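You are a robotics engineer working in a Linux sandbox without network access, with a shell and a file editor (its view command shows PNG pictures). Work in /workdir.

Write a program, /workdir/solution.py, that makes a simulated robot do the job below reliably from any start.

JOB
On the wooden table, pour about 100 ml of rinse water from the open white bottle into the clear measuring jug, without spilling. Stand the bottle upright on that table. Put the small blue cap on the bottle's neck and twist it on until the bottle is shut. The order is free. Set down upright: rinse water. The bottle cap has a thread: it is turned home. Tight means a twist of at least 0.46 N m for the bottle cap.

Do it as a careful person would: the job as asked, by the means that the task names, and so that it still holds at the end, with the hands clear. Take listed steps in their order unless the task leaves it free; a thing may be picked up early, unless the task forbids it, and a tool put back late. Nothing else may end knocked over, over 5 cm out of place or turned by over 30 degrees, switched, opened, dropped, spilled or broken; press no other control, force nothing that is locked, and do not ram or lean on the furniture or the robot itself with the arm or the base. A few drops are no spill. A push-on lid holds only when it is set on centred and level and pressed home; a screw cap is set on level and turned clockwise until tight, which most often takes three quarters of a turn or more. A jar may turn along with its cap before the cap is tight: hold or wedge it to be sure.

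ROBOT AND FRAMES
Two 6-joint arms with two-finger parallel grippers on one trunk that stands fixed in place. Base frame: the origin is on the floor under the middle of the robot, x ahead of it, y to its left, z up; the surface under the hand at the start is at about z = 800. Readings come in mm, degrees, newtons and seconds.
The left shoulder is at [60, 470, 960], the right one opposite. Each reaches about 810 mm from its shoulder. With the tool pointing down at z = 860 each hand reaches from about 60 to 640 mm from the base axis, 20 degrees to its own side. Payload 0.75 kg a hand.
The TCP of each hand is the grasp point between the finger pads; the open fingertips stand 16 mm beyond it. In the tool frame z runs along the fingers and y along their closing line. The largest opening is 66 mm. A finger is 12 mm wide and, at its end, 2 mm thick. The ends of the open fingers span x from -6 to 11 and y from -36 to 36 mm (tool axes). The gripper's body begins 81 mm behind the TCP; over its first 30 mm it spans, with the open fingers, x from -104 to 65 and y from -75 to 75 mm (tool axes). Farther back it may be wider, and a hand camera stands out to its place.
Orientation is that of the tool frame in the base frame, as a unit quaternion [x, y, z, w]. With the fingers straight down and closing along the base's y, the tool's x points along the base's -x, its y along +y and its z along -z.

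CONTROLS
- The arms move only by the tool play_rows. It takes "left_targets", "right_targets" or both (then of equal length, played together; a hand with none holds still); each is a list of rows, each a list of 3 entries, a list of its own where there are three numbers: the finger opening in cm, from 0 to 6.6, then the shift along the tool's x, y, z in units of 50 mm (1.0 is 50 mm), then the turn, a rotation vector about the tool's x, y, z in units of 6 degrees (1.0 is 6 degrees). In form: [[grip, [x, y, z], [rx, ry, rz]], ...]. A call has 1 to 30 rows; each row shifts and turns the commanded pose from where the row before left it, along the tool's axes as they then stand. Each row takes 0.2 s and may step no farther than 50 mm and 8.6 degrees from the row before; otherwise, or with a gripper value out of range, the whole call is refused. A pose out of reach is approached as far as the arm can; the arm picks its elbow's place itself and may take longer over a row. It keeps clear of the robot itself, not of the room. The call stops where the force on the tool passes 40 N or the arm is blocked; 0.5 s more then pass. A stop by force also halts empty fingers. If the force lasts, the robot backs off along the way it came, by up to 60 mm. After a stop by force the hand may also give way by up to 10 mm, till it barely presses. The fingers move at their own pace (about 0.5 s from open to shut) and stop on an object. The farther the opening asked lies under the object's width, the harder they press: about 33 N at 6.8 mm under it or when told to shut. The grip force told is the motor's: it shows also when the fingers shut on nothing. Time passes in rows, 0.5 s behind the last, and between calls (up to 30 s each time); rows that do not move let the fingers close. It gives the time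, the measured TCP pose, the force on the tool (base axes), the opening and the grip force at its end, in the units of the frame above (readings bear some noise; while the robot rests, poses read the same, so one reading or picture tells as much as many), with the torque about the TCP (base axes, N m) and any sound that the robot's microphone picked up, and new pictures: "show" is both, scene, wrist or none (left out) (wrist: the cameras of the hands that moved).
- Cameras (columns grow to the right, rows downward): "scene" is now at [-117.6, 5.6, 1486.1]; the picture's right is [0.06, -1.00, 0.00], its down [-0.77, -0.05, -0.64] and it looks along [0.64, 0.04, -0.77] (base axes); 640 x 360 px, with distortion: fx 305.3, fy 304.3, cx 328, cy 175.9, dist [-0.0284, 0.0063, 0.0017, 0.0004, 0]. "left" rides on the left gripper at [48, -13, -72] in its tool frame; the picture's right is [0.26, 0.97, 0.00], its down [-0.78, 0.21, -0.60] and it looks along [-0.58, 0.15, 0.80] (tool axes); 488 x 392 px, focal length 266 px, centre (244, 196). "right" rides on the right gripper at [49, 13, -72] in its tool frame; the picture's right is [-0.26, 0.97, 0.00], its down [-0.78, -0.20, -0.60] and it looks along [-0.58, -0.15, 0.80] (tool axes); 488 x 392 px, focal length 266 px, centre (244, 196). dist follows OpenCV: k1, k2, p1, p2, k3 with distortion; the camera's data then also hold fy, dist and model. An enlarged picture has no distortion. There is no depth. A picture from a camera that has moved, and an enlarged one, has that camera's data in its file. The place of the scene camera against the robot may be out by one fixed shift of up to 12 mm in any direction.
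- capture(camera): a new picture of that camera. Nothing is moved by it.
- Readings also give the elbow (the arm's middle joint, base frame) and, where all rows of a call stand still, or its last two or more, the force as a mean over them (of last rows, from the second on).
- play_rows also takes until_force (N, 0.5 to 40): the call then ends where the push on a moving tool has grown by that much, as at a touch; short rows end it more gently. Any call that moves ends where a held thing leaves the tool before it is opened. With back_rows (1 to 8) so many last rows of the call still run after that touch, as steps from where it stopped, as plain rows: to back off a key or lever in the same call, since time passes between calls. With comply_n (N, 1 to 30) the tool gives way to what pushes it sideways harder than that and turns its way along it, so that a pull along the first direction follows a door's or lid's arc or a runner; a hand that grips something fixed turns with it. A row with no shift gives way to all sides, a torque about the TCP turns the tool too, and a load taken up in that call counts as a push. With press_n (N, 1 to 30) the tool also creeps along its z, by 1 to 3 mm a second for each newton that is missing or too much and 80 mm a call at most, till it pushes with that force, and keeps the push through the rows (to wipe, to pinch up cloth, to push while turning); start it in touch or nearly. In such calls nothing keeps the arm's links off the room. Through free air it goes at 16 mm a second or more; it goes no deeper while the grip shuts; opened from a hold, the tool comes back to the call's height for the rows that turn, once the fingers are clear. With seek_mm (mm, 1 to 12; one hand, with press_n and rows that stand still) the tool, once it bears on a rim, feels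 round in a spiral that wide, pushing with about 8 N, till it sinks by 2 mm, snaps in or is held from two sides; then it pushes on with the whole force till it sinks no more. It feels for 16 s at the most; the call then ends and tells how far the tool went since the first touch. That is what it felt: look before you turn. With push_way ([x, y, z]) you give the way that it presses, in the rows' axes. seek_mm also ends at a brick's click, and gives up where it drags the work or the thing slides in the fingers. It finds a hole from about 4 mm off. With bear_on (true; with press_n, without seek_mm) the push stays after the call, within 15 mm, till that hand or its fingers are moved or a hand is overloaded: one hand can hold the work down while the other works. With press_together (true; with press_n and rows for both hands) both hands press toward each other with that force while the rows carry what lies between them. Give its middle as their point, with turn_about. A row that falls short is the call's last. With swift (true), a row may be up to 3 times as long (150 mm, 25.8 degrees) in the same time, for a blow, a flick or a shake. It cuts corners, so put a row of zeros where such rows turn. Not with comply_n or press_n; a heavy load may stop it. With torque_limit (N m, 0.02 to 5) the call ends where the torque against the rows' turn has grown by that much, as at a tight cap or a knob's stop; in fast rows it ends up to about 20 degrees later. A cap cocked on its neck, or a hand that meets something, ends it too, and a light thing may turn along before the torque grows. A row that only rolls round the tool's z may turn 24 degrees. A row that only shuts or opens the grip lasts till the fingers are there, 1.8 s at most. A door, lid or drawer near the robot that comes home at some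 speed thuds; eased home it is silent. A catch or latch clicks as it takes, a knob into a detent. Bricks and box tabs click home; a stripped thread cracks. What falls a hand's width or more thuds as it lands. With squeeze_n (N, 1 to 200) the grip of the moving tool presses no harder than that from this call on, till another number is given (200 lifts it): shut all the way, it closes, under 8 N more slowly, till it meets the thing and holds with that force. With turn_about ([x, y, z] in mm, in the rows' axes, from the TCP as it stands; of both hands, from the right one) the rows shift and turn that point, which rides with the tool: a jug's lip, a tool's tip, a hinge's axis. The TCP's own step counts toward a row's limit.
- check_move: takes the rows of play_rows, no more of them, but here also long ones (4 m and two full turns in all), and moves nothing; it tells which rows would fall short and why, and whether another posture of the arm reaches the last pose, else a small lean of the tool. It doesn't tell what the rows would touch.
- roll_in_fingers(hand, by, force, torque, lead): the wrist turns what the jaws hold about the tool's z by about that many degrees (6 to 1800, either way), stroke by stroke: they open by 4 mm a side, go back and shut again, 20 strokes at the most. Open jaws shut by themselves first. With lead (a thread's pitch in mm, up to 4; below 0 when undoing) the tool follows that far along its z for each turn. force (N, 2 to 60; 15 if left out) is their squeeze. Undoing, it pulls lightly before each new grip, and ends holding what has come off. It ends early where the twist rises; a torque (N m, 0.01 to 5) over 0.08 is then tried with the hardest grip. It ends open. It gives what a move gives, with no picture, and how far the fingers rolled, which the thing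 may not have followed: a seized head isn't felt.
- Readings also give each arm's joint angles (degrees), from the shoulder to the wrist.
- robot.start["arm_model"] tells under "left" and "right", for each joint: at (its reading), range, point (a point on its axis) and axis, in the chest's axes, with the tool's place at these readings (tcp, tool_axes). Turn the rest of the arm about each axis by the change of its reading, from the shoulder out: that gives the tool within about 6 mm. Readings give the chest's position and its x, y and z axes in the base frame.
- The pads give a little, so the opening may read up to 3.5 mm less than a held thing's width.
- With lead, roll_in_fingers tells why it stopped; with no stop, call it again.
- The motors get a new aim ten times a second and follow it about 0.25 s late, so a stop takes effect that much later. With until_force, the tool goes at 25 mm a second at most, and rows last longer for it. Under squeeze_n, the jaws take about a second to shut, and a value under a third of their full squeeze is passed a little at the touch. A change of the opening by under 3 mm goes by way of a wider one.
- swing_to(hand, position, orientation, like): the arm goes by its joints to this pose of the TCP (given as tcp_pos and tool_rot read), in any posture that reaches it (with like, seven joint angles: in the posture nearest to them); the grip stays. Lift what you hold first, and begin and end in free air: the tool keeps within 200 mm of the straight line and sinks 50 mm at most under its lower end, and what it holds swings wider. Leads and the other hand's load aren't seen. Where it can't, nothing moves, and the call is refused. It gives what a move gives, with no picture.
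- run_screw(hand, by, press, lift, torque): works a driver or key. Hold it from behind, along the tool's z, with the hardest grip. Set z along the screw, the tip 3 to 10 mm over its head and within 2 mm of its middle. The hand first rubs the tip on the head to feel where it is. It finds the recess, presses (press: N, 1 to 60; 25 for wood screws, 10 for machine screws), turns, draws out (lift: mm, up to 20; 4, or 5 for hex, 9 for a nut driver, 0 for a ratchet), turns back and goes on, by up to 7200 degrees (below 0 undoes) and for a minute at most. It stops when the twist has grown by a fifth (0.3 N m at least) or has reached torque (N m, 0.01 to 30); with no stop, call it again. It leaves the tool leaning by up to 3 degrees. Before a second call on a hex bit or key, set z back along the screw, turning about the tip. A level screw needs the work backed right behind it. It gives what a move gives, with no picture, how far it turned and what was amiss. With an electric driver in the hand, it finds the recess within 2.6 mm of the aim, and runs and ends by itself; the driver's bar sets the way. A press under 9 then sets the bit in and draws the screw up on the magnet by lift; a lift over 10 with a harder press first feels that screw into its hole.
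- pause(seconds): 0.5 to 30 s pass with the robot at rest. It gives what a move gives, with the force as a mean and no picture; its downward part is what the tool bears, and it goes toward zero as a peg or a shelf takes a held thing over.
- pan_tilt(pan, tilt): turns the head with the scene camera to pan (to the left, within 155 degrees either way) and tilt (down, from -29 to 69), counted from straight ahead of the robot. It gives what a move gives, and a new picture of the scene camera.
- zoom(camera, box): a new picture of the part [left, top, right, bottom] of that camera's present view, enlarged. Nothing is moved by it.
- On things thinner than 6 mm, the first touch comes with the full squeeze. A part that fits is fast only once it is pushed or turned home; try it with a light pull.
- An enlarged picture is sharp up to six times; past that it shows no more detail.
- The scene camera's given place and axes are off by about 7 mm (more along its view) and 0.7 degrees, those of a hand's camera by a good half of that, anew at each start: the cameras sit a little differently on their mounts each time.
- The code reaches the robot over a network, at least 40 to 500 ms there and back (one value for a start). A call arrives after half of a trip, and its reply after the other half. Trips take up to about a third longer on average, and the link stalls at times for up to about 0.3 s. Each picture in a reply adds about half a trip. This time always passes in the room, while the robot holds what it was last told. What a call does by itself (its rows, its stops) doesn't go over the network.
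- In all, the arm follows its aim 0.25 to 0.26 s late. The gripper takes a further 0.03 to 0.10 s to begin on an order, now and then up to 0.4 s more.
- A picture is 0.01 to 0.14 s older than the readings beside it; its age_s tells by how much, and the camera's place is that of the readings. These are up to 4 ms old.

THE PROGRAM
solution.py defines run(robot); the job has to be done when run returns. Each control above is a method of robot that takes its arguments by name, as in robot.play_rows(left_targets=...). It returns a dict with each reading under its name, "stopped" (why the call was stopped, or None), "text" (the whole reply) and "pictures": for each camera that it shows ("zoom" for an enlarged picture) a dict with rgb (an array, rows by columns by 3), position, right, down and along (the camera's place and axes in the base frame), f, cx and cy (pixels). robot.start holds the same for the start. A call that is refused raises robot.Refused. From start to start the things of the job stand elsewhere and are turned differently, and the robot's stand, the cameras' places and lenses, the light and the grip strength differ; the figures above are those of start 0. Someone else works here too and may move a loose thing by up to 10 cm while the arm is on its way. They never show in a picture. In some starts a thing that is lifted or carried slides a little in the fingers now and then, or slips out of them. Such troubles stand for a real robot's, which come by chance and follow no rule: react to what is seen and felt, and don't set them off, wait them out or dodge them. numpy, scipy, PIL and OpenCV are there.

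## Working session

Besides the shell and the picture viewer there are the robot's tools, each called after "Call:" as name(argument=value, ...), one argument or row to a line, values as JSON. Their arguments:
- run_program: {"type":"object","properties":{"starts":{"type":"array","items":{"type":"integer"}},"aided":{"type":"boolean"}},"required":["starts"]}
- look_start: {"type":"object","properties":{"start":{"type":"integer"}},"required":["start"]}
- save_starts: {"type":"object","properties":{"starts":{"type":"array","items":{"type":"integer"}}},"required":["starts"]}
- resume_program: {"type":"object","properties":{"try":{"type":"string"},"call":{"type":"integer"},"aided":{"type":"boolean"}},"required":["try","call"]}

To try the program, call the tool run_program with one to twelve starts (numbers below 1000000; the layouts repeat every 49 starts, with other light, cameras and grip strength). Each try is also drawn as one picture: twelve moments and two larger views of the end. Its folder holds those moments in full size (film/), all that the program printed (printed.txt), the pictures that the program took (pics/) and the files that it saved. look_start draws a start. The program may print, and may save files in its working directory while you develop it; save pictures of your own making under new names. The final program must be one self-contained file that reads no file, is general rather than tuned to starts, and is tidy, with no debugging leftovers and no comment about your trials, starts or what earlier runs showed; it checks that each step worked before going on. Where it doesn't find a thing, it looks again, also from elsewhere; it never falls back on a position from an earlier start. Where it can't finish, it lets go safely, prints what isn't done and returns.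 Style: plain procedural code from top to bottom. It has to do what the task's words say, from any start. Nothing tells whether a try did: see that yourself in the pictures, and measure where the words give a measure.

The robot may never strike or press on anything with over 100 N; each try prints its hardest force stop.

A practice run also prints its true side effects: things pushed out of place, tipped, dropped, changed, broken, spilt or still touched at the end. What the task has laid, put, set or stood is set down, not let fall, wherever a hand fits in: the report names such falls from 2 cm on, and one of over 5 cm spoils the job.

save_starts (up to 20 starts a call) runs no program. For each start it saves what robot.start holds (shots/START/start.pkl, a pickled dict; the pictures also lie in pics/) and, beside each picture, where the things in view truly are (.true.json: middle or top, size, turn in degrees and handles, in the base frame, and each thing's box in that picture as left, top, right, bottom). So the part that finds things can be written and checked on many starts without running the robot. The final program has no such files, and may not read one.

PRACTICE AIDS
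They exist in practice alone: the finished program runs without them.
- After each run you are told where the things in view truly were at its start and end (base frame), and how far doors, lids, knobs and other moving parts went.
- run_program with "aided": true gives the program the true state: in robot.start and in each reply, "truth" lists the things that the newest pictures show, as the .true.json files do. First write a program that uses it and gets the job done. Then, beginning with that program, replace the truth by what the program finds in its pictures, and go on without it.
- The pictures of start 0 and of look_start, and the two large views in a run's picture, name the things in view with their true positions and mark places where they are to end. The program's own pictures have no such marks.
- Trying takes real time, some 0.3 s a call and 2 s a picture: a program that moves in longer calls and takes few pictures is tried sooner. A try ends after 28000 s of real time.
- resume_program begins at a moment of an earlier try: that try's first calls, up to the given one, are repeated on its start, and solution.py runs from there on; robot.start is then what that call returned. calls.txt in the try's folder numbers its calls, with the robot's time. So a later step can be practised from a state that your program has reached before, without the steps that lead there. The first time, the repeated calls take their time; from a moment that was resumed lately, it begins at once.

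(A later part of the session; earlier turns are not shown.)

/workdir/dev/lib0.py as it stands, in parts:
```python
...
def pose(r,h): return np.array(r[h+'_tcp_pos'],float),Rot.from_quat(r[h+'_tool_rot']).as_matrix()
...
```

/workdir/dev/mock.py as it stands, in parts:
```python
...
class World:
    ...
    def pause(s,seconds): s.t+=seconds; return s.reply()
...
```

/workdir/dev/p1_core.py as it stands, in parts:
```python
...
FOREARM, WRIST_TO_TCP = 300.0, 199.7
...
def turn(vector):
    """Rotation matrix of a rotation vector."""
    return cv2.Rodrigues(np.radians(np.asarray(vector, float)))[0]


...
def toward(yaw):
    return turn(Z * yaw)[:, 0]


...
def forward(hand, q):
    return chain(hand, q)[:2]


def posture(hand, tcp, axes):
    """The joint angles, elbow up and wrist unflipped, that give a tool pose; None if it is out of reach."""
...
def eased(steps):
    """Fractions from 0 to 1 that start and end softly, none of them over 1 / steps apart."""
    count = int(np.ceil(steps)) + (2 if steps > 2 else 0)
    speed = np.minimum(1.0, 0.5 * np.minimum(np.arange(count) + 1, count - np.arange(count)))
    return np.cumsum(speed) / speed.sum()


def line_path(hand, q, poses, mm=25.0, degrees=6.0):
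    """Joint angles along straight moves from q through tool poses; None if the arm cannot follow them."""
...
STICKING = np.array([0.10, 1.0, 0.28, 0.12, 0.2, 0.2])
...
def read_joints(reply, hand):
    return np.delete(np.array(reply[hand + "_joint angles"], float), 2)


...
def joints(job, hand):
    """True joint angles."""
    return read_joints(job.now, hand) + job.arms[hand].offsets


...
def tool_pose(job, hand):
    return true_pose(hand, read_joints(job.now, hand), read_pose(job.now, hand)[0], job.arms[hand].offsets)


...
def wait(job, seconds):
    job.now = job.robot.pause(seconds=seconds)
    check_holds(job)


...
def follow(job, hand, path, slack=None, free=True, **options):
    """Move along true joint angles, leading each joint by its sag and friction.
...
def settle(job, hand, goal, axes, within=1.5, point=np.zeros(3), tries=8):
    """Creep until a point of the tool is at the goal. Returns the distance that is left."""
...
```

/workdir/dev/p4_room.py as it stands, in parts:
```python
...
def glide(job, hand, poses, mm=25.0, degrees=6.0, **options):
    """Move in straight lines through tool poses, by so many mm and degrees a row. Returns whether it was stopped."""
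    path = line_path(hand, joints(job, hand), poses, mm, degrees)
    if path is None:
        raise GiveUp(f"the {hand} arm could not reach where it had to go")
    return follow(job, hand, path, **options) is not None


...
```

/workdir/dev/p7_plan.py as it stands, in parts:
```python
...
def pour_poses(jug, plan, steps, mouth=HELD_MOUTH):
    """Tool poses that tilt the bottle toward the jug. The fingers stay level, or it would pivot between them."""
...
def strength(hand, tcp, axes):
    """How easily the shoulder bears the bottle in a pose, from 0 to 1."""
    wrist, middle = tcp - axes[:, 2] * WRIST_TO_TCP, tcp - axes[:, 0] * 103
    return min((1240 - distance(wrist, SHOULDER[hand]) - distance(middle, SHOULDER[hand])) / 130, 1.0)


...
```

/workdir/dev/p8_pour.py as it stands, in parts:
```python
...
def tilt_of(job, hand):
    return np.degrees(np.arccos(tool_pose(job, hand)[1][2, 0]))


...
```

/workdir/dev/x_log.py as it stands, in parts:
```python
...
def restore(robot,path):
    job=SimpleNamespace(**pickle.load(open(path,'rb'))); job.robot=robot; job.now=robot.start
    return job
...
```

```bash
cd /workdir && cat dev/ex.sh; cat dev/e24.py; ls runs/047_start30; grep -h 'pour plan' runs/047_start30/log.txt; cat dev/mock.py
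```

```text
#!/bin/bash
cd /workdir/dev; f=$1; shift; cat p[1-9]_*.py x_log.py $f > ../solution.py; echo "$@" >> ../solution.py; python3 -m py_compile ../solution.py


def experiment(robot):
    c=robot.start['clock']; run='040_start18' if c>360 else '040_start7' if c>330 else WHICH
    job=restore(robot,'/workdir/runs/%s/poured.pkl'%run); park(job)
    jug=job.places['jug']
    vw=look_at(job,'scene',jug+Z*10,65); keep('x','scene',vw,jug); print('scene',fit_water(vw,jug))
    for h in HANDS if VIEWS else []:
        L=lookouts(job,h,jug)
        for q in L[::max(1,len(L)//3)][:3]:
            travel(job,h,q); play(job,h,[],rest=2); vw=look_at(job,h,jug+Z*10,65); keep('x',h,vw,jug); print(h,fit_water(vw,jug))
        park(job,[h])
    h='right'; best=[]; jy={'040_start18':107,'040_start1':45,'040_start2':52,'040_start7':-81}[run]
    for d in (60,90,120,-60,-90,-120):
      for flip in (90,-90):
        for lean in (0,20):
          w=toward(jy+d); ax=from_above(jy+d+flip); ax=turn(ax[:,1]*lean*np.sign(np.cross(ax[:,1],-Z)@(jug-SHOULDER[h])))@ax; at=jug+w*58+Z*130
          for sg in (1,-1):
            P=[(at+Z*130,ax),(at,ax),(at+Z*90,ax),(at+Z*90,turn(np.cross(Z,w)*sg*75)@ax)]
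            best.append((ease(job,h,P,posts_but(job.places,'jug'))-lean/200,d,flip,lean,sg,P))
    b=max(best,key=lambda b:b[0]); print(b[:5]); P=b[5]
    travel(job,h,posture(h,*P[0])); set_grip(job,h,40)
    glide(job,h,[P[1]]); set_grip(job,h,0); print(opening(job,h)); glide(job,h,P[2:]); set_grip(job,h,66)
    for _ in range(5): job.now=robot.pause(seconds=2)
    keep('y',look(job,'scene'))
calibrated.pkl
calls.txt
film
film.png
log.pkl
log.txt
pics
printed.txt
solution.py
pour plan namespace(ease=0.43929390421112574, hand='right', grip=namespace(ease=0.5931458193417882, place=array([543.43417006,  77.78208218, 800.        ]), yaw=68.57062805057205), end=namespace(place=array([539.94836054, -70.12130344, 800.        ]), yaw=68.48518127586921, sense=-1, watcher='left', watching=array([ 27.97047159,  26.82758649,  66.89884807,  40.91374431,  46.02214501, 126.1168381 ]), ease=0.6213438835879245)) 194.8
"""Kinematic dry run: exact arms, perception by truth, random disturbances."""
from v import *
import t9, v, io, contextlib
G=v.__dict__
class World:
    def __init__(s,n,trouble):
        s.rng=np.random.default_rng(n); j=t9.mkjob(n); s.table=j.table; s.trouble=trouble
        s.pose={k:[p.copy()+(Z*188 if k=='bottle' else 0),np.eye(3)] for k,p in j.places.items()}
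        s.start=pickle.load(open(f'/workdir/shots/{n}/start.pkl','rb'))
        s.q={h:read_joints(s.start,h) for h in HANDS}; s.aim={h:read_pose(s.start,h) for h in HANDS}
        s.open={h:66. for h in HANDS}; s.held={h:None for h in HANDS}; s.t=0; s.ml=0; s.turned=0; s.calls=0; s.notes=[]; s.moved=False; s.mingap=(99,''); s.Refused=OverflowError
    def reply(s):
        r=dict(clock=s.t,stopped=None,text='')
        for h in HANDS:
            p,R=forward(h,s.q[h]); r[h+'_tcp_pos']=p; r[h+'_tool_rot']=Rotation.from_matrix(R).as_quat(); r[h+'_joint angles']=np.insert(s.q[h],2,0); r[h+'_opening']=s.open[h]; r[h+'_grasp_force']=0
            r[h+'_ft_torque']=-R[:,2]*max(0,s.turned-240)*0.031; r[h+'_contact_force']=np.zeros(3)
        s.calls+=1
        return r
    def play_rows(s,left_targets=None,right_targets=None,**k):
        for h,rows in (('left',left_targets),('right',right_targets)):
            if rows is None: continue
            assert 1<=len(rows)<=30
            for g,d,w in rows:
                d=np.array(d)*50; w=np.array(w)*6; assert np.linalg.norm(d)<=50 and np.linalg.norm(w)<=8.6 and 0<=g<=6.6
                p,R=s.aim[h]; s.aim[h]=p+R@d,R@turn(w); p,R=s.aim[h]; p=p.copy(); s.t+=.2
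                q=posture(h,p,R)
                if q is None: s.notes.append('unreachable '+h); continue
                p,R=forward(h,np.clip(s.q[h],q-STICKING*1.1,q+STICKING*1.1))
                if s.held[h]:
                    name,lp,lR=s.held[h]; z=(p+R@lp)[2]
                    floor=988 if name=='bottle' else (978 if distance(p+R@lp,s.pose['bottle'][0])<4 else 800)
                    if z<floor: p[2]+=floor-z
                q=posture(h,p,R)
                if q is None: s.notes.append('unreachable '+h); continue
                if np.any(q<JOINT_RANGE[:,0]) or np.any(q>JOINT_RANGE[:,1]): s.notes.append('limit %s %s'%(h,q.round()))
                if np.abs(q-s.q[h]).max()>40: s.notes.append('jump %s %s'%(h,(q-s.q[h]).round()))
                s.q[h]=q
                if g*10<s.open[h]-1 and not s.held[h]:
                    s.open[h]=g*10
                    for name,(op,oR) in s.pose.items():
                        l=R.T@(op-p)
                        if name=='bottle' and distance(op,p)<5 and 0<op[2]-p[2]<50: s.open[h]=30.3 if op[2]-p[2]<25 else 56; s.held[h]=[name,l,R.T@oR]
                        if name=='cap' and distance(op,p)<12 and 5<p[2]-op[2]<28: s.open[h]=36.2; s.held[h]=[name,l,R.T@oR]
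                elif g*10>s.open[h]:
                    s.open[h]=g*10; s.held[h]=None
                if s.held[h] and s.open[h]<50:
                    name,lp,lR=s.held[h]
                    high=(p+R@lp)[2]>(1000 if name=='bottle' else 820) and not(name=='cap' and distance(p,s.pose['bottle'][0])<30 and p[2]<1010)
                    if high and s.trouble==2 and s.rng.random()<.01: s.held[h][1]=lp=lp-lR[:,2]*s.rng.uniform(5,10); s.notes.append('slide '+name)
                    s.pose[name]=[p+R@lp,R@lR]
                    if high and s.trouble==3 and not s.moved and s.rng.random()<.03 and (R@lR)[2,2]>.99:
                        s.moved=True; s.held[h]=None; s.open[h]=0; s.pose[name][0][2]=988 if name=='bottle' else 800; s.notes.append('drop '+name)
                    if name=='cap' and abs(s.pose[name][0][2]-978)<1: s.turned+=w[2]
                    if name=='bottle': 
                        tilt=np.degrees(np.arccos(min(1,s.pose[name][1][2,2]))); s.ml=max(s.ml,(tilt-78.3)*19)
                if s.trouble==1 and not s.moved:
                    name=['bottle','jug','cap'][s.seed%3]
                    if np.linalg.norm(p-s.pose[name][0])<(170 if name!='jug' else 300) and not any(x and x[0]==name for x in s.held.values()):
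                        for _ in range(100):
                            new=s.pose[name][0]+toward(s.rng.uniform(0,360))*s.rng.uniform(40,100)
                            if cv2.pointPolygonTest(s.table[:,:2].astype(np.float32),tuple(new[:2]),True)>50 and all(distance(new,o[0])>(140 if 'jug' in (k,name) else 70) for k,o in s.pose.items() if k!=name): break
                        s.pose[name][0]=new; s.moved=True; s.notes.append('moved %s %s'%(name,new.round()))
                balls=arm_balls(h,q,s.open[h])
                s.mingap=min(s.mingap,(gap_between(balls,arm_balls(other(h),s.q[other(h)],s.open[other(h)])),'arms'),(gap_to_posts(balls,posts_but({'jug':s.pose['jug'][0]},'')),'jug'))
                if distance(p,s.pose['bottle'][0])>30 and not (s.held[h] and s.held[h][0]=='bottle'): s.mingap=min(s.mingap,(gap_to_posts(balls,posts_but({'bottle':s.pose['bottle'][0]},'')),'bottle'))
        s.t+=.7
        return s.reply()
    def pause(s,seconds): s.t+=seconds; return s.reply()
def patch(w):
    def calibrate(job):
        p=w.start['pictures']['scene']; job.scene_pose=np.array(p['position']),picture_axes(p); job.table=w.table
    def confirm(job,camera,thing,place):
        ok=distance(place,w.pose[thing][0])<14
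        if ok: job.places[thing]=np.r_[w.pose[thing][0][:2],800.]
        return ok
    def search(job,camera,thing,view): return confirm(job,camera,thing,w.pose[thing][0])
    def sight(job,hand,thing,guess,d): return w.pose[thing][0].copy() if np.linalg.norm(guess-w.pose[thing][0])<15 else None
    def slide_in_fingers(job,hand):
        arm=job.arms[hand]; arm.mouth=w.held[hand][1] if w.held[hand] else -3*X
        return HELD_MOUTH[0]-arm.mouth[0]
    def cap_in_fingers(job,hand):
        if not w.held[hand]: return None,None
        job.arms[hand].cap=w.held[hand][1]; return np.r_[w.pose['cap'][0],0,0],None
    def cap_over_neck(job,hand,mouth): return None if cap_in_fingers(job,hand)[0] is None else w.pose['bottle'][0].copy()
    def measure_shot(job,camera): job.shots[-1].ml=w.ml; return True
    def cap_is_on(job): return True
    def table_tiles(job): return [None]
    def look(job,name): return None
    def checkpoint(job,name): pass
    G.update({k:f for k,f in locals().items() if k!='w'})
trouble=int(sys.argv[1])
for n in map(int,sys.argv[2:]):
    try: w=World(n,trouble)
    except KeyError: continue
    w.seed=n; patch(w); t0=time.process_time(); out=io.StringIO()
    try:
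        with contextlib.redirect_stdout(out): G['main'](w)
    except Exception: print(out.getvalue()[-1500:]); traceback.print_exc()
    open(f'/tmp/mock{n}.txt','w').write(out.getvalue()); L=out.getvalue().split('\n')
    print(n,L[-2][:60],'| t',round(w.t),'calls',w.calls,'cpu',round(time.process_time()-t0),'gap',round(w.mingap[0]),w.mingap[1],'grips',sum(l.startswith('gripped') for l in L),sum(l.startswith('cap gripped') for l in L),w.notes[:5],flush=True)
```

```bash
cd /workdir && cat > dev/e25.py <<'EOF'


def experiment(robot):
    job=restore(robot,'/workdir/runs/047_start30/calibrated.pkl'); h='right'; arm=job.arms[h]
    arm.sag=np.array([-0.17,-1.47,-0.63,1.02,0.54,1.93]); arm.slack=np.array([-1,1,-1,-1,1,1.]); arm.grip=0; arm.mouth=np.array([1.5,1,0]); arm.table=804.3
    arm.aim=forward(h,read_joints(job.now,h)+arm.sag+arm.slack*STICKING)
    plan=SimpleNamespace(yaw=68.485,sense=-1); jug=np.array([688.8,-128.9,804.3])
    halfway,waiting=pour_poses(jug,plan,[HALFWAY,WAITING],np.array([13.6,1,0]))
    print(joints(job,h),posture(h,*waiting),posture(h,*halfway))
    for rep in range(2):
      for goal,mm in ((halfway,MM[rep]),(waiting,11)):
        for k in range(12):
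            path=line_path(h,joints(job,h),[goal],mm,mm*.6)
            stopped=None
            for i in range(0,len(path)-1,8):
                stopped=follow(job,h,path[i:i+9],free=False,rest=0)
                print(mm,i,read_joints(job.now,h),(path[min(i+8,len(path)-1)]-joints(job,h)).round(1),job.now[h+'_contact_force'],(tool_pose(job,h)[0]-jug).round(),stopped)
                if stopped: break
            if not stopped: break
EOF
dev/ex.sh e25.py "MM=(3,6)"
```

```text
(no output)
```

Call:
resume_program(
  try="047_start30",
  call=126,
)

```text
start 30: the program ran to its end; ended at 276 s after 17 calls; force stops 6, the hardest at 40 N; side effects: water bottle tipped; water bottle is still touched; picture: runs/048_start30/film.png
truly, at the start (base frame, mm): rinse water bottle middle [581.0, 148.0, 894.0], turned -32.0 degrees; measuring jug middle [685.0, -135.0, 872.0], turned -124.0 degrees; ring stand top [1000.0, 100.0, 800.0], turned -90.0 degrees; bottle cap middle [570.0, 230.0, 808.0], turned -90.0 degrees
truly, at the end (base frame, mm): rinse water bottle middle [592.0, -73.0, 1034.0], turned -41.0 degrees; measuring jug middle [696.0, -139.0, 872.0], turned -108.0 degrees; ring stand top [1000.0, 100.0, 800.0], turned -90.0 degrees; bottle cap middle [570.0, 230.0, 808.0], turned -90.0 degrees
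] [ 0.4 -0.5  1.3 -0.  -0.1 -2.3] [25.6, 10.9, -11.3] [-75.  31. 204.] None
3 16 [ 24.7  38.7  77.2 108.2  49.7 110.9] [ 0.4 -0.3  1.2 -0.2 -0.1 -2.4] [24.8, 10.7, -11.2] [-91.  36. 222.] None
3 24 [ 26.   35.5  80.4 110.3  49.3 104.9] [ 0.4 -0.3  1.2 -0.3  0.  -2.5] [24.5, 10.2, -10.4] [-106.   42.  238.] None
3 32 [ 26.4  34.5  81.2 110.8  49.3 103.3] [ 0.4 -0.3  1.4 -0.3 -0.  -2.7] [22.7, 11.3, -10.0] [-110.   44.  244.] None
11 0 [ 20.6  44.2  61.8 100.3  51.2 138.8] [ 0.4  0.7  0.6 -0.5 -0.1 -1.7] [-25.1, -9.0, -2.9] [-44.  15. 253.] None
11 8 [ 19.7  46.9  57.1  98.3  51.7 145.5] [ 0.3  0.6  0.4 -0.9 -0.2 -1. ] [-28.6, -9.6, -3.1] [-32.  10. 251.] None
STOPPED right stopped in row 4 (right hand): the force on the tool passed its limit at 40 N (the reading 264.4 [-24.2, -8.2, -4.4] [ 20.1  46.6  60.1  99.5  51.5 140.1]
6 0 [ 20.1  46.6  60.1  99.5  51.5 140.1] [  2.5  -6.1   9.8   4.3  -0.7 -15.1] [-24.2, -8.2, -4.4] [-36.  11. 236.] stopped in row 4 (right hand): the force on the tool passed its limit at 40 N (the readings are from after the stop); the commanded pose is now the measured one
STOPPED right stopped in row 4 (right hand): the force on the tool passed its limit at 40 N (the reading 265.9 [-21.7, -8.1, -4.0] [ 20.4  46.5  61.9 100.8  51.4 136.1]
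6 0 [ 20.4  46.5  61.9 100.8  51.4 136.1] [  2.6  -6.3  10.    4.   -0.8 -15.2] [-21.7, -8.1, -4.0] [-40.  14. 228.] stopped in row 4 (right hand): the force on the tool passed its limit at 40 N (the readings are from after the stop); the commanded pose is now the measured one
STOPPED right stopped in row 4 (right hand): the force on the tool passed its limit at 40 N (the reading 267.6 [-20.5, -7.3, -3.2] [ 20.7  46.3  63.9 101.6  51.4 132.4]
6 0 [ 20.7  46.3  63.9 101.6  51.4 132.4] [  2.5  -6.1   8.8   3.9  -0.8 -13.5] [-20.5, -7.3, -3.2] [-44.  14. 218.] stopped in row 4 (right hand): the force on the tool passed its limit at 40 N (the readings are from after the stop); the commanded pose is now the measured one
6 0 [ 23.1  40.2  72.1 106.4  50.8 119.1] [ 0.5 -0.4  2.1 -0.1 -0.3 -3.1] [26.0, 9.8, -10.6] [-74.  27. 239.] None
6 8 [ 26.2  34.2  80.6 110.5  49.4 104.2] [ 0.6 -0.   2.   0.  -0.1 -3.6] [23.4, 10.1, -10.1] [-109.   42.  251.] None
11 0 [ 20.5  44.2  60.9 100.5  51.4 139.3] [ 0.4  0.7  1.4 -0.7 -0.3 -2. ] [-26.5, -8.1, -3.0] [-43.  14. 260.] None
11 8 [ 19.5  47.1  55.8  98.   52.  147. ] [ 0.5  0.4  1.7 -0.6 -0.5 -2.5] [-27.2, -8.7, -2.8] [-30.   9. 258.] None
cpu 1 wall 309 calls 17
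```

```bash
cd /workdir && cut -c1-250 runs/048_start30/printed.txt | sed -e 's/stopped in row \([0-9]\).*the reading/ROW \1/'
```

```text
[ 18.05610831  51.35888935  58.29551465  99.99201806  51.72513242 141.96433208] [ 17.83933066  46.77246276  58.43657454 102.14152943  52.2726539  142.62882401] [ 24.63242905  33.45175107  83.47184147 115.23501884  49.98688291  98.75747254]
3 0 [ 21.3  49.6  63.5  98.7  50.2 134.6] [ 0.1 -1.7  0.3  0.1  0.3 -0.3] [32.3, 10.9, -14.0] [-45.  22. 173.] None
STOPPED right ROW 3 246.6 [-14.9, -3.7, 0.7] [ 21.5  49.4  64.3  99.   50.1 132.4]
3 8 [ 21.5  49.4  64.3  99.   50.1 132.4] [ 1.2 -5.5  5.4  3.3 -0.  -7.5] [-14.9, -3.7, 0.7] [-48.  23. 170.] ROW 3s are from after the stop); the commanded pose is 
STOPPED right ROW 6 248.5 [-9.3, -3.8, 0.2] [ 21.6  48.9  65.9 100.6  50.2 128.5]
3 0 [ 21.6  48.9  65.9 100.6  50.2 128.5] [ 1.  -3.1  3.3  1.3 -0.4 -3.6] [-9.3, -3.8, 0.2] [-50.  22. 169.] ROW 6s are from after the stop); the commanded pose is n
3 0 [ 22.4  45.9  69.3 103.7  50.2 124. ] [ 0.3 -0.6  1.1 -0.5 -0.2 -2.3] [27.3, 10.0, -12.2] [-60.  25. 187.] None
3 8 [ 23.5  42.2  73.4 105.8  49.9 117.2] [ 0.4 -0.5  1.3 -0.  -0.1 -2.3] [25.6, 10.9, -11.3] [-75.  31. 204.] None
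3 16 [ 24.7  38.7  77.2 108.2  49.7 110.9] [ 0.4 -0.3  1.2 -0.2 -0.1 -2.4] [24.8, 10.7, -11.2] [-91.  36. 222.] None
3 24 [ 26.   35.5  80.4 110.3  49.3 104.9] [ 0.4 -0.3  1.2 -0.3  0.  -2.5] [24.5, 10.2, -10.4] [-106.   42.  238.] None
3 32 [ 26.4  34.5  81.2 110.8  49.3 103.3] [ 0.4 -0.3  1.4 -0.3 -0.  -2.7] [22.7, 11.3, -10.0] [-110.   44.  244.] None
11 0 [ 20.6  44.2  61.8 100.3  51.2 138.8] [ 0.4  0.7  0.6 -0.5 -0.1 -1.7] [-25.1, -9.0, -2.9] [-44.  15. 253.] None
11 8 [ 19.7  46.9  57.1  98.3  51.7 145.5] [ 0.3  0.6  0.4 -0.9 -0.2 -1. ] [-28.6, -9.6, -3.1] [-32.  10. 251.] None
STOPPED right ROW 4 264.4 [-24.2, -8.2, -4.4] [ 20.1  46.6  60.1  99.5  51.5 140.1]
6 0 [ 20.1  46.6  60.1  99.5  51.5 140.1] [  2.5  -6.1   9.8   4.3  -0.7 -15.1] [-24.2, -8.2, -4.4] [-36.  11. 236.] ROW 4s are from after the stop); the commanded p
STOPPED right ROW 4 265.9 [-21.7, -8.1, -4.0] [ 20.4  46.5  61.9 100.8  51.4 136.1]
6 0 [ 20.4  46.5  61.9 100.8  51.4 136.1] [  2.6  -6.3  10.    4.   -0.8 -15.2] [-21.7, -8.1, -4.0] [-40.  14. 228.] ROW 4s are from after the stop); the commanded p
STOPPED right ROW 4 267.6 [-20.5, -7.3, -3.2] [ 20.7  46.3  63.9 101.6  51.4 132.4]
6 0 [ 20.7  46.3  63.9 101.6  51.4 132.4] [  2.5  -6.1   8.8   3.9  -0.8 -13.5] [-20.5, -7.3, -3.2] [-44.  14. 218.] ROW 4s are from after the stop); the commanded p
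6 0 [ 23.1  40.2  72.1 106.4  50.8 119.1] [ 0.5 -0.4  2.1 -0.1 -0.3 -3.1] [26.0, 9.8, -10.6] [-74.  27. 239.] None
6 8 [ 26.2  34.2  80.6 110.5  49.4 104.2] [ 0.6 -0.   2.   0.  -0.1 -3.6] [23.4, 10.1, -10.1] [-109.   42.  251.] None
11 0 [ 20.5  44.2  60.9 100.5  51.4 139.3] [ 0.4  0.7  1.4 -0.7 -0.3 -2. ] [-26.5, -8.1, -3.0] [-43.  14. 260.] None
11 8 [ 19.5  47.1  55.8  98.   52.  147. ] [ 0.5  0.4  1.7 -0.6 -0.5 -2.5] [-27.2, -8.7, -2.8] [-30.   9. 258.] None
cpu 1 wall 309 calls 17
```

```bash
cd /workdir && cat > dev/e26.py <<'EOF'


def experiment(robot):
    print(robot.start['text'][:1500])
    for k in range(6):
        r=robot.pause(seconds=1); print(r['clock'],r['right_joint angles'],r['right_tcp_pos'],r['right_contact_force'],r['right_opening'])
EOF
dev/ex.sh e26.py ""; grep calibrated runs/047_start30/log.txt
```

```text
calibrated 0.23 [ 0.2   0.91  0.34 -2.83 -3.08  9.64] [-0.79 -0.48  0.36  3.79 -0.86 -0.88] [-2.14 -0.74  0.9   4.69  0.73 -1.84]
CHECKPOINT calibrated call 55 clock 140.2 cpu 26 wall 180
```

Call:
resume_program(
  try="047_start30",
  call=126,
)

```text
start 30: the program ran to its end; ended at 253 s after 6 calls; force stops 0; side effects: water bottle tipped; water bottle is still touched; jug is still touched; picture: runs/049_start30/film.png
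truly, at the start (base frame, mm): rinse water bottle middle [581.0, 148.0, 894.0], turned -32.0 degrees; measuring jug middle [685.0, -135.0, 872.0], turned -124.0 degrees; ring stand top [1000.0, 100.0, 800.0], turned -90.0 degrees; bottle cap middle [570.0, 230.0, 808.0], turned -90.0 degrees
truly, at the end (base frame, mm): rinse water bottle middle [591.0, -74.0, 957.0], turned -46.0 degrees; measuring jug middle [697.0, -140.0, 872.0], turned -109.0 degrees; ring stand top [1000.0, 100.0, 800.0], turned -90.0 degrees; bottle cap middle [570.0, 230.0, 808.0], turned -90.0 degrees
clock: 242.8
left_tcp_pos: [558.5, 87.8, 1045.6]
left_tool_rot: [0.762, -0.489, 0.362, 0.223]
left_contact_force: [-10.0, 5.5, 0.5]
left_ft_torque: [0.12, 0.07, -0.09]
left_opening: 65.7
left_grasp_force: 0.0
left_joint angles: [29.4, 28.7, 0.0, 65.4, 36.7, 47.5, 128.1]
left_elbow: [231.2, 374.4, 1198.1]
right_tcp_pos: [644.0, -90.2, 968.6]
right_tool_rot: [0.755, -0.006, 0.202, -0.624]
right_contact_force: [-25.9, -8.9, -1.1]
right_ft_torque: [-0.29, -0.43, -0.47]
right_opening: 29.2
right_grasp_force: 32.3
right_joint angles: [20.2, 52.1, 0.0, 57.5, 95.6, 51.0, 143.7]
right_elbow: [314.9, -374.7, 1097.5]
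right joints allow a turn about the tool's z of: [30.0, -320.0]
chest position: [0.0, -0.1, 960.1]
chest axes: [[1.0, 0.0, -0.0001], [0.0, 1.0, 0.0], [0.0001, 0.0, 1.0]]
head pan, tilt: [3.1, 47.0]
stops so far: 1, the hardest at 40 N
244.6 [20.2, 52.2, 0.0, 57.4, 95.6, 51.1, 143.7] [644.2, -90.3, 968.6] [-20.9, -7.9, -0.4] 29.2
246.3 [20.2, 52.2, 0.0, 57.3, 95.6, 51.1, 143.7] [644.3, -90.3, 968.7] [-19.1, -6.1, 0.0] 29.2
248.1 [20.2, 52.3, 0.0, 57.3, 95.5, 51.1, 143.7] [644.5, -90.4, 968.7] [-17.5, -4.7, -0.1] 29.2
249.8 [20.2, 52.3, 0.0, 57.2, 95.5, 51.1, 143.7] [644.5, -90.2, 968.5] [-15.2, -5.2, 0.3] 29.2
251.6 [20.2, 52.3, 0.0, 57.2, 95.5, 51.2, 143.7] [644.5, -90.2, 968.5] [-15.2, -4.5, -0.2] 29.2
253.4 [20.2, 52.4, 0.0, 57.1, 95.5, 51.2, 143.7] [644.6, -90.2, 968.5] [-12.0, -3.7, -0.5] 29.2
cpu 1 wall 21 calls 6
```

```bash
cd /workdir && cat > dev/e25.py <<'EOF'


def experiment(robot):
    job=restore(robot,'/workdir/runs/047_start30/calibrated.pkl'); h='right'; arm=job.arms[h]
    arm.sag=np.array([-0.17,-1.47,-0.63,1.02,0.54,1.93]); arm.slack=np.array([-1,1,-1,-1,1,1.]); arm.grip=0; arm.mouth=np.array([1.5,1,0]); arm.table=804.3
    arm.aim=forward(h,read_joints(job.now,h)+arm.sag+arm.slack*STICKING)
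    plan=SimpleNamespace(yaw=68.485,sense=-1)
    def swing(pose,rise):
        for k in range(6):
            tcp,axes=tool_pose(job,h)
            st=glide(job,h,[(tcp+Z*rise,axes),pose],mm=11,degrees=4)
            print('   rise',rise,'stopped',st,read_joints(job.now,h),job.now[h+'_contact_force'],(tool_pose(job,h)[0]-pose[0]).round(1))
            if not st: return
            rise=30
    first=True
    for out,rise in CASES:
        jug=np.array([688.8,-128.9,804.3])+toward(28)*out
        halfway,waiting=pour_poses(jug,plan,[HALFWAY,WAITING],np.array([13.6,1,0]))
        if first: swing(halfway,60); first=False
        print('out',out,'strength',round(strength(h,*waiting),2))
        swing(waiting,0); settle(job,h,*waiting,5.0,tries=3); wait(job,3)
        print('  back'); swing(halfway,rise)
EOF
dev/ex.sh e25.py "CASES=[(0,30),(0,30),(0,0),(15,30),(30,30),(45,30)]"
```

```text
(no output)
```

Call:
resume_program(
  try="047_start30",
  call=126,
)

```text
start 30: the program ran to its end; ended at 363 s after 56 calls; force stops 38, the hardest at 40 N; side effects: water bottle tipped; water bottle is still touched; picture: runs/050_start30/film.png
truly, at the start (base frame, mm): rinse water bottle middle [581.0, 148.0, 894.0], turned -32.0 degrees; measuring jug middle [685.0, -135.0, 872.0], turned -124.0 degrees; ring stand top [1000.0, 100.0, 800.0], turned -90.0 degrees; bottle cap middle [570.0, 230.0, 808.0], turned -90.0 degrees
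truly, at the end (base frame, mm): rinse water bottle middle [628.0, -47.0, 1013.0], turned -43.0 degrees; measuring jug middle [702.0, -136.0, 872.0], turned -109.0 degrees; ring stand top [1000.0, 100.0, 800.0], turned -90.0 degrees; bottle cap middle [570.0, 230.0, 808.0], turned -90.0 degrees
 -0.2 ]
  back
STOPPED right stopped in row 8 (right hand): the force on the tool passed its limit at 40 N (the reading 345.5 [-29.3, -11.1, -4.3] [ 21.   55.5  40.3  88.1  48.4 156.2]
   rise 30 stopped True [ 21.   55.5  40.3  88.1  48.4 156.2] [-29.3, -11.1, -4.3] [ 83.  -29.6   6.5]
STOPPED right stopped in row 8 (right hand): the force on the tool passed its limit at 40 N (the reading 347.7 [-27.0, -9.1, -4.8] [ 20.9  55.3  38.5  85.   48.2 158.1]
   rise 30 stopped True [ 20.9  55.3  38.5  85.   48.2 158.1] [-27.0, -9.1, -4.8] [ 84.5 -30.8  13.8]
STOPPED right stopped in row 8 (right hand): the force on the tool passed its limit at 40 N (the reading 350.1 [-28.5, -9.9, -5.5] [ 20.9  55.2  37.1  82.1  48.2 158.9]
   rise 30 stopped True [ 20.9  55.2  37.1  82.1  48.2 158.9] [-28.5, -9.9, -5.5] [ 84.4 -31.   18.3]
STOPPED right stopped in row 8 (right hand): the force on the tool passed its limit at 40 N (the reading 352.4 [-26.7, -9.7, -5.3] [ 21.1  55.1  36.4  79.8  48.2 159.1]
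   rise 30 stopped True [ 21.1  55.1  36.4  79.8  48.2 159.1] [-26.7, -9.7, -5.3] [ 83.4 -29.3  17.9]
STOPPED right stopped in row 8 (right hand): the force on the tool passed its limit at 40 N (the reading 354.8 [-27.7, -9.7, -5.7] [ 21.   55.7  35.7  78.3  48.5 158.5]
   rise 30 stopped True [ 21.   55.7  35.7  78.3  48.5 158.5] [-27.7, -9.7, -5.7] [ 84.5 -30.2  12.6]
STOPPED right stopped in row 8 (right hand): the force on the tool passed its limit at 40 N (the reading 357.1 [-26.9, -9.3, -6.4] [ 21.   56.8  33.8  75.6  48.9 159.9]
   rise 30 stopped True [ 21.   56.8  33.8  75.6  48.9 159.9] [-26.9, -9.3, -6.4] [ 85.6 -29.1   4.8]
out 45 strength -0.28
   rise 0 stopped False [ 20.6  63.4  26.3  85.6  49.6 163.4] [-29.9, -10.9, -1.5] [-0.3 -0.7  3.9]
  settled right 0 [ 0.3  0.7 -3.9 -0.2  0.5 -0.3] [ 0.03 -0.95  1.21  0.98 -0.23 -0.55]
  back
Traceback (most recent call last):
  File "solution.py", line 1780, in run
    try: (globals().get('experiment') or main)(Counting(robot))
         ~~~~~~~~~~~~~~~~~~~~~~~~~~~~~~~~~~~~~^^^^^^^^^^^^^^^^^
  File "solution.py", line 1805, in experiment
    print('  back'); swing(halfway,rise)
                     ~~~~~^^^^^^^^^^^^^^
  File "solution.py", line 1794, in swing
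    st=glide(job,h,[(tcp+Z*rise,axes),pose],mm=11,degrees=4)
  File "solution.py", line 693, in glide
    raise GiveUp(f"the {hand} arm could not reach where it had to go")
<run_path>.GiveUp: the right arm could not reach where it had to go

cpu 2 wall 661 calls 56
```

```bash
cd /workdir && cut -c1-200 $(ls -d runs/* | tail -1)/printed.txt | sed -e 's/stopped in row \([0-9]*\).*the reading/ROW \1/'
```

```text
STOPPED right stopped in row 10 (right hand): the force on the tool passed its limit at 40 N (the readin 245.5 [-23.0, -8.2, -3.2] [ 20.4  52.   55.4  89.3  49.8 150.8]
   rise 60 stopped True [ 20.4  52.   55.4  89.3  49.8 150.8] [-23.0, -8.2, -3.2] [ 86.8 -27.1 -58.9]
STOPPED right ROW 8 247.7 [-21.5, -6.8, -3.4] [ 20.3  51.9  53.2  86.7  49.7 155.3]
   rise 30 stopped True [ 20.3  51.9  53.2  86.7  49.7 155.3] [-21.5, -6.8, -3.4] [ 89.7 -27.5 -48.6]
STOPPED right ROW 8 249.9 [-25.9, -8.6, -4.2] [ 20.1  51.8  50.7  84.1  50.  159.6]
   rise 30 stopped True [ 20.1  51.8  50.7  84.1  50.  159.6] [-25.9, -8.6, -4.2] [ 92.9 -28.6 -35.8]
STOPPED right ROW 8 252.1 [-26.2, -7.6, -5.7] [ 19.9  51.6  48.   81.3  50.6 164. ]
   rise 30 stopped True [ 19.9  51.6  48.   81.3  50.6 164. ] [-26.2, -7.6, -5.7] [ 94.8 -29.8 -21.7]
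STOPPED right ROW 8 254.2 [-26.9, -8.4, -6.4] [ 19.6  51.4  44.6  78.6  51.5 168.6]
   rise 30 stopped True [ 19.6  51.4  44.6  78.6  51.5 168.6] [-26.9, -8.4, -6.4] [ 97.1 -31.4  -1.8]
STOPPED right ROW 5 256.1 [1.4, 1.2, -1.2] [ 19.1  51.3  41.7  77.1  52.5 172.5]
   rise 30 stopped True [ 19.1  51.3  41.7  77.1  52.5 172.5] [1.4, 1.2, -1.2] [ 98.9 -35.1  17.2]
out 0 strength 0.41
STOPPED right ROW 4 257.5 [-28.6, -9.3, -6.3] [ 19.1  51.3  43.9  79.2  52.2 169.5]
   rise 0 stopped True [ 19.1  51.3  43.9  79.2  52.2 169.5] [-28.6, -9.3, -6.3] [14.4 -2.3  5.3]
   rise 30 stopped False [ 19.   51.2  41.8  78.4  52.9 173.8] [-0.5, 1.3, -12.9] [14.4 -2.6 19.9]
STOPPED right ROW 2 260.0 [-28.0, -8.6, -6.9] [ 19.2  51.2  42.7  76.3  51.8 172.6]
STOPPED right ROW 3 261.3 [-26.4, -8.6, -2.8] [ 19.6  51.1  51.   85.4  49.3 156.7]
STOPPED right ROW 3 262.6 [-24.1, -7.8, -3.8] [ 19.9  51.1  55.3  91.2  49.5 147.1]
  settled right 2 [-8.3  0.1 44.8  5.8 -2.   0.5] [ 0.81 -3.5   2.    2.5  -0.81 -3.  ]
  back
STOPPED right ROW 4 267.7 [2.2, 1.5, -1.5] [ 20.1  51.2  55.   91.2  48.5 145.1]
   rise 30 stopped True [ 20.1  51.2  55.   91.2  48.5 145.1] [2.2, 1.5, -1.5] [ 94.8 -32.7 -42.9]
STOPPED right ROW 4 269.1 [-0.1, 1.4, -1.2] [ 20.3  51.1  55.7  91.8  47.5 141.9]
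   rise 30 stopped True [ 20.3  51.1  55.7  91.8  47.5 141.9] [-0.1, 1.4, -1.2] [ 95.2 -31.9 -46.6]
STOPPED right ROW 4 270.6 [2.3, 2.6, -0.7] [ 20.7  50.8  56.5  92.5  46.8 138.7]
   rise 30 stopped True [ 20.7  50.8  56.5  92.5  46.8 138.7] [2.3, 2.6, -0.7] [ 93.7 -29.  -47.6]
STOPPED right ROW 4 272.0 [2.4, 2.2, -0.5] [ 21.1  50.5  57.3  92.9  45.6 136. ]
   rise 30 stopped True [ 21.1  50.5  57.3  92.9  45.6 136. ] [2.4, 2.2, -0.5] [ 93.7 -27.7 -49.4]
STOPPED right ROW 5 273.7 [7.0, 3.0, -0.3] [ 21.4  50.1  57.9  92.5  45.  133.7]
   rise 30 stopped True [ 21.4  50.1  57.9  92.5  45.  133.7] [7.0, 3.0, -0.3] [ 92.2 -25.9 -51.5]
STOPPED right ROW 4 275.2 [4.4, 3.4, -0.6] [ 21.8  49.9  58.8  93.7  44.1 130.2]
   rise 30 stopped True [ 21.8  49.9  58.8  93.7  44.1 130.2] [4.4, 3.4, -0.6] [ 91.1 -23.6 -54. ]
out 0 strength 0.41
STOPPED right ROW 4 276.6 [7.2, 3.6, -0.9] [ 22.2  49.4  60.8  96.   43.9 125.7]
   rise 0 stopped True [ 22.2  49.4  60.8  96.   43.9 125.7] [7.2, 3.6, -0.9] [  3.   11.5 -58.9]
STOPPED right ROW 4 278.0 [6.8, 4.1, 0.1] [ 22.7  48.8  61.8  96.7  42.4 122.7]
   rise 30 stopped True [ 22.7  48.8  61.8  96.7  42.4 122.7] [6.8, 4.1, 0.1] [  2.1  13.7 -59.6]
STOPPED right ROW 5 279.8 [7.1, 3.9, 0.3] [ 23.1  48.4  62.5  96.8  41.4 121. ]
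   rise 30 stopped True [ 23.1  48.4  62.5  96.8  41.4 121. ] [7.1, 3.9, 0.3] [  1.2  14.9 -60.8]
   rise 30 stopped False [ 20.6  47.6  59.7  99.3  50.5 141.1] [0.0, 0.3, -11.6] [ -2.7   3.7 -12.2]
  settled right 1 [-0.3  1.3 -2.5 -0.4  0.4  0.2] [ 0.26 -3.34 -0.14  0.12  0.13  0.68]
  back
STOPPED right ROW 7 290.5 [-20.8, -7.3, -5.4] [ 20.   47.1  55.6  94.4  50.9 147.1]
   rise 30 stopped True [ 20.   47.1  55.6  94.4  50.9 147.1] [-20.8, -7.3, -5.4] [ 84.7 -32.3  11.5]
STOPPED right ROW 8 292.8 [-23.6, -7.7, -7.0] [ 20.   47.   52.2  90.4  50.3 151.6]
   rise 30 stopped True [ 20.   47.   52.2  90.4  50.3 151.6] [-23.6, -7.7, -7.0] [ 87.3 -30.8  27.5]
STOPPED right ROW 8 295.2 [-26.4, -8.3, -7.6] [ 20.2  46.8  48.3  86.1  49.7 156.5]
   rise 30 stopped True [ 20.2  46.8  48.3  86.1  49.7 156.5] [-26.4, -8.3, -7.6] [ 89.1 -28.6  46.4]
STOPPED right ROW 9 297.6 [-28.9, -8.8, -9.5] [ 20.4  46.6  43.4  81.3  50.1 161.7]
   rise 30 stopped True [ 20.4  46.6  43.4  81.3  50.1 161.7] [-28.9, -8.8, -9.5] [ 87.7 -26.2  72.8]
STOPPED right ROW 9 300.0 [-27.6, -9.6, -10.7] [ 20.6  45.6  38.8  77.   50.7 166.1]
   rise 30 stopped True [ 20.6  45.6  38.8  77.   50.7 166.1] [-27.6, -9.6, -10.7] [ 82.5 -25.9 107.2]
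   rise 30 stopped False [ 20.6  45.1  31.5  72.8  52.2 173.6] [-25.5, -8.1, -12.4] [ 73.6 -27.6 153.6]
out 0 strength 0.41
   rise 0 stopped False [ 20.5  45.1  30.8  72.5  52.4 174. ] [-30.3, -9.3, -13.5] [-11.    4.6 157.1]
STOPPED right ROW 2 303.7 [-25.6, -8.6, -9.9] [ 19.8  43.4  40.9  71.5  50.6 171. ]
  settled right 2 [ 6.7  0.4 -9.5 -0.   1.   0.2] [-0.67  0.02 -1.6  -0.87  0.51  1.83]
  back
STOPPED right ROW 6 312.0 [-19.6, -7.0, -3.5] [ 21.4  45.5  64.4  99.4  51.  133. ]
   rise 0 stopped True [ 21.4  45.5  64.4  99.4  51.  133. ] [-19.6, -7.0, -3.5] [ 65.  -24.8 -19.9]
   rise 30 stopped False [ 25.8  35.6  80.4 109.6  49.8 102.7] [22.5, 11.4, -10.2] [ 9.5 -4.7 -1. ]
out 15 strength 0.18
   rise 0 stopped False [ 20.3  51.2  49.8  94.9  50.8 148. ] [-30.7, -9.9, -4.1] [-1.4  0.9  5.6]
  settled right 1 [ 0.5 -0.   0.2  0.1 -0.3 -0.2] [ 0.27 -1.2   1.05  0.46 -0.36 -0.06]
  back
STOPPED right ROW 8 326.3 [-24.6, -8.9, -4.9] [ 20.3  51.6  48.7  91.4  50.  150.9]
   rise 30 stopped True [ 20.3  51.6  48.7  91.4  50.  150.9] [-24.6, -8.9, -4.9] [ 84.7 -32.3  -0.1]
STOPPED right ROW 8 328.4 [-28.4, -8.6, -5.1] [ 20.5  51.5  47.1  87.7  48.9 153.8]
   rise 30 stopped True [ 20.5  51.5  47.1  87.7  48.9 153.8] [-28.4, -8.6, -5.1] [ 87.  -31.4   2.2]
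STOPPED right ROW 8 330.7 [-25.5, -9.3, -5.9] [ 20.5  51.5  46.3  84.6  48.6 155.6]
   rise 30 stopped True [ 20.5  51.5  46.3  84.6  48.6 155.6] [-25.5, -9.3, -5.9] [ 87.2 -31.2   1.8]
STOPPED right ROW 8 332.9 [-27.8, -8.8, -6.4] [ 20.8  51.3  44.6  80.9  48.3 158.5]
   rise 30 stopped True [ 20.8  51.3  44.6  80.9  48.3 158.5] [-27.8, -8.8, -6.4] [ 86.9 -29.4   5.7]
STOPPED right ROW 8 335.1 [-27.6, -9.4, -6.4] [ 20.9  51.1  42.8  77.2  48.4 161.4]
   rise 30 stopped True [ 20.9  51.1  42.8  77.2  48.4 161.4] [-27.6, -9.4, -6.4] [ 86.1 -28.1  12.3]
STOPPED right ROW 8 337.4 [-29.0, -10.1, -7.9] [ 21.2  50.6  41.7  74.7  48.4 162.2]
   rise 30 stopped True [ 21.2  50.6  41.7  74.7  48.4 162.2] [-29.0, -10.1, -7.9] [ 84.6 -26.1  20. ]
out 30 strength -0.05
   rise 0 stopped False [ 20.9  55.6  41.8  91.   49.2 154.6] [-31.9, -10.7, -2.0] [-2.   2.5 -0.2]
  settled right 0 [ 2.  -2.5  0.2  0.4 -0.4  0.1] [-0.12 -0.61  0.12  0.76  0.21 -0.2 ]
  back
STOPPED right ROW 8 345.5 [-29.3, -11.1, -4.3] [ 21.   55.5  40.3  88.1  48.4 156.2]
   rise 30 stopped True [ 21.   55.5  40.3  88.1  48.4 156.2] [-29.3, -11.1, -4.3] [ 83.  -29.6   6.5]
STOPPED right ROW 8 347.7 [-27.0, -9.1, -4.8] [ 20.9  55.3  38.5  85.   48.2 158.1]
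   rise 30 stopped True [ 20.9  55.3  38.5  85.   48.2 158.1] [-27.0, -9.1, -4.8] [ 84.5 -30.8  13.8]
STOPPED right ROW 8 350.1 [-28.5, -9.9, -5.5] [ 20.9  55.2  37.1  82.1  48.2 158.9]
   rise 30 stopped True [ 20.9  55.2  37.1  82.1  48.2 158.9] [-28.5, -9.9, -5.5] [ 84.4 -31.   18.3]
STOPPED right ROW 8 352.4 [-26.7, -9.7, -5.3] [ 21.1  55.1  36.4  79.8  48.2 159.1]
   rise 30 stopped True [ 21.1  55.1  36.4  79.8  48.2 159.1] [-26.7, -9.7, -5.3] [ 83.4 -29.3  17.9]
STOPPED right ROW 8 354.8 [-27.7, -9.7, -5.7] [ 21.   55.7  35.7  78.3  48.5 158.5]
   rise 30 stopped True [ 21.   55.7  35.7  78.3  48.5 158.5] [-27.7, -9.7, -5.7] [ 84.5 -30.2  12.6]
STOPPED right ROW 8 357.1 [-26.9, -9.3, -6.4] [ 21.   56.8  33.8  75.6  48.9 159.9]
   rise 30 stopped True [ 21.   56.8  33.8  75.6  48.9 159.9] [-26.9, -9.3, -6.4] [ 85.6 -29.1   4.8]
out 45 strength -0.28
   rise 0 stopped False [ 20.6  63.4  26.3  85.6  49.6 163.4] [-29.9, -10.9, -1.5] [-0.3 -0.7  3.9]
  settled right 0 [ 0.3  0.7 -3.9 -0.2  0.5 -0.3] [ 0.03 -0.95  1.21  0.98 -0.23 -0.55]
  back
Traceback (most recent call last):
  File "solution.py", line 1780, in run
    try: (globals().get('experiment') or main)(Counting(robot))
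         ~~~~~~~~~~~~~~~~~~~~~~~~~~~~~~~~~~~~~^^^^^^^^^^^^^^^^^
  File "solution.py", line 1805, in experiment
    print('  back'); swing(halfway,rise)
                     ~~~~~^^^^^^^^^^^^^^
  File "solution.py", line 1794, in swing
    st=glide(job,h,[(tcp+Z*rise,axes),pose],mm=11,degrees=4)
  File "solution.py", line 693, in glide
    raise GiveUp(f"the {hand} arm could not reach where it had to go")
<run_path>.GiveUp: the right arm could not reach where it had to go

cpu 2 wall 661 calls 56
```

```bash
cd /workdir && cat > dev/e25.py <<'EOF'


def experiment(robot):
    job=restore(robot,'/workdir/runs/047_start30/calibrated.pkl'); h='right'; arm=job.arms[h]
    arm.sag=np.array([-0.17,-1.47,-0.63,1.02,0.54,1.93]); arm.slack=np.array([-1,1,-1,-1,1,1.]); arm.grip=0; arm.mouth=np.array([1.5,1,0]); arm.table=804.3
    arm.aim=forward(h,read_joints(job.now,h)+arm.sag+arm.slack*STICKING)
    plan=SimpleNamespace(yaw=68.485,sense=-1)
    G=globals(); G['log']=lambda *a: None
    def swing(pose,mm=11):
        for k in range(6):
            st=glide(job,h,[pose],mm=mm,degrees=4*mm/11)
            print('    stopped',st,read_joints(job.now,h),job.now[h+'_contact_force'],(tool_pose(job,h)[0]-pose[0]).round(1))
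            if not st: return
    first=True
    for out,sw in CASES:
        jug=np.array([688.8,-128.9,804.3])+toward(28)*out
        upright,halfway,waiting=pour_poses(jug,plan,[UPRIGHT,HALFWAY,WAITING],np.array([13.6,1,0]))
        if first: swing(halfway,3); first=False
        print('out',out,'strength',round(strength(h,*waiting),2))
        swing(halfway); swing(waiting); settle(job,h,*waiting,5.0,tries=3); wait(job,2)
        tcp,axes=tool_pose(job,h); wrist=tcp-axes[:,2]*WRIST_TO_TCP
        turns=[turn(Z*-plan.sense*sw*t)@axes@turn(Z*plan.sense*27*t) for t in eased(9)]
        poses=[(wrist+a[:,2]*WRIST_TO_TCP,a) for a in turns]
        st=follow(job,h,[joints(job,h)]+[posture(h,*p) for p in poses])
        print('  swivel',sw,bool(st),'strength',round(strength(h,*poses[-1]),2),read_joints(job.now,h),job.now[h+'_contact_force'],(tool_pose(job,h)[0]-jug).round(),round(tilt_of(job,h)))
        swing(upright)
EOF
dev/ex.sh e25.py "CASES=[(0,25),(0,35),(15,35),(30,35)]"
```

```text
(no output)
```

Call:
resume_program(
  try="047_start30",
  call=126,
)

```text
start 30: the program ran to its end; ended at 327 s after 28 calls; force stops 5, the hardest at 40 N; side effects: water bottle is still touched; picture: runs/051_start30/film.png
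truly, at the start (base frame, mm): rinse water bottle middle [581.0, 148.0, 894.0], turned -32.0 degrees; measuring jug middle [685.0, -135.0, 872.0], turned -124.0 degrees; ring stand top [1000.0, 100.0, 800.0], turned -90.0 degrees; bottle cap middle [570.0, 230.0, 808.0], turned -90.0 degrees
truly, at the end (base frame, mm): rinse water bottle middle [563.0, -60.0, 906.0], turned -16.0 degrees; measuring jug middle [696.0, -140.0, 872.0], turned -109.0 degrees; ring stand top [1000.0, 100.0, 800.0], turned -90.0 degrees; bottle cap middle [570.0, 230.0, 808.0], turned -90.0 degrees
    stopped True [ 21.5  49.3  64.9  99.6  50.3 131.3] [-16.3, -6.3, 0.5] [ 68.1 -23.4 -67.7]
    stopped False [ 26.3  34.5  80.9 110.4  49.3 103.7] [22.3, 9.7, -10.7] [ 6.4 -2.2  8.4]
out 0 strength 0.41
    stopped False [ 26.9  34.2  82.8 111.1  49.3  99.9] [22.5, 10.3, -10.2] [-0.8  0.3 -0.2]
    stopped False [ 20.   46.9  57.9  97.5  51.9 143.6] [-28.2, -9.0, -3.6] [-2.9  0.3  5.5]
  swivel 25 False strength 0.93 [ 20.   47.6  57.1  89.7  75.4 121.9] [-3.5, 0.6, -4.2] [-117.   26.  243.] 46
    stopped False [ 30.   34.5  91.8 119.1  50.6  45.2] [19.3, 9.1, -13.6] [-0.7 -0.5 -6.7]
out 0 strength 0.41
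    stopped False [ 26.7  34.1  82.3 109.8  49.7  99.8] [-2.1, -1.2, -8.2] [-1.3  0.1  2. ]
    stopped False [ 20.   47.3  57.6  97.6  51.7 143.8] [-27.8, -9.2, -3.2] [-0.9 -0.   2.7]
  swivel 35 False strength 1.0 [ 19.9  47.4  57.6  88.1  85.5 120.9] [-1.7, 1.2, -4.1] [-153.   21.  245.] 44
    stopped False [ 30.1  34.6  91.4 118.7  50.6  45.6] [19.3, 9.4, -13.3] [-1.2  1.4 -6.4]
out 15 strength 0.18
    stopped False [ 26.8  36.2  77.7 108.4  48.5 102.1] [-17.8, -8.9, -3.0] [-2.5 -0.3  7.1]
    stopped False [ 20.3  51.9  50.1  95.1  50.9 147.7] [-29.9, -9.3, -3.3] [-0.5  0.8 -3.9]
  swivel 35 False strength 0.98 [ 20.2  51.9  49.9  87.3  85.5 124.9] [3.1, 2.3, -6.5] [-153.   21.  239.] 45
    stopped False [ 30.   36.9  86.9 117.1  49.4  47.6] [21.2, 10.3, -12.7] [-0.3  0.4 -6. ]
out 30 strength -0.05
    stopped False [ 27.   38.9  73.1 107.1  47.3 104.2] [-20.7, -10.2, -2.2] [-2.7 -0.8  5.6]
    stopped False [ 20.5  56.9  40.2  91.3  50.2 154.1] [-32.9, -11.1, -3.6] [-0.3  0.9 -2.8]
  swivel 35 False strength 0.75 [ 20.5  57.   40.5  87.1  84.6 129.2] [19.5, 7.6, -4.8] [-151.   21.  237.] 45
    stopped True [ 20.7  55.6  43.8  86.3  82.8 124. ] [-31.4, -10.6, -4.0] [ -1.6 -35.4  32.8]
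    stopped True [ 21.1  55.4  47.8  85.4  80.9 119. ] [-24.4, -8.7, -4.5] [ -2.5 -32.9   7.9]
    stopped True [ 21.3  55.3  50.6  85.1  79.4 114.6] [-26.9, -10.0, -2.1] [ -3.4 -31.2  -8.1]
    stopped True [ 21.7  54.5  54.2  84.8  77.  109.7] [-25.0, -9.5, -2.1] [ -5.2 -29.2 -23.6]
    stopped False [ 29.9  39.2  82.  114.6  48.8  51.3] [22.3, 10.3, -12.6] [-1.5 -0.  -3.9]
cpu 1 wall 197 calls 28
```

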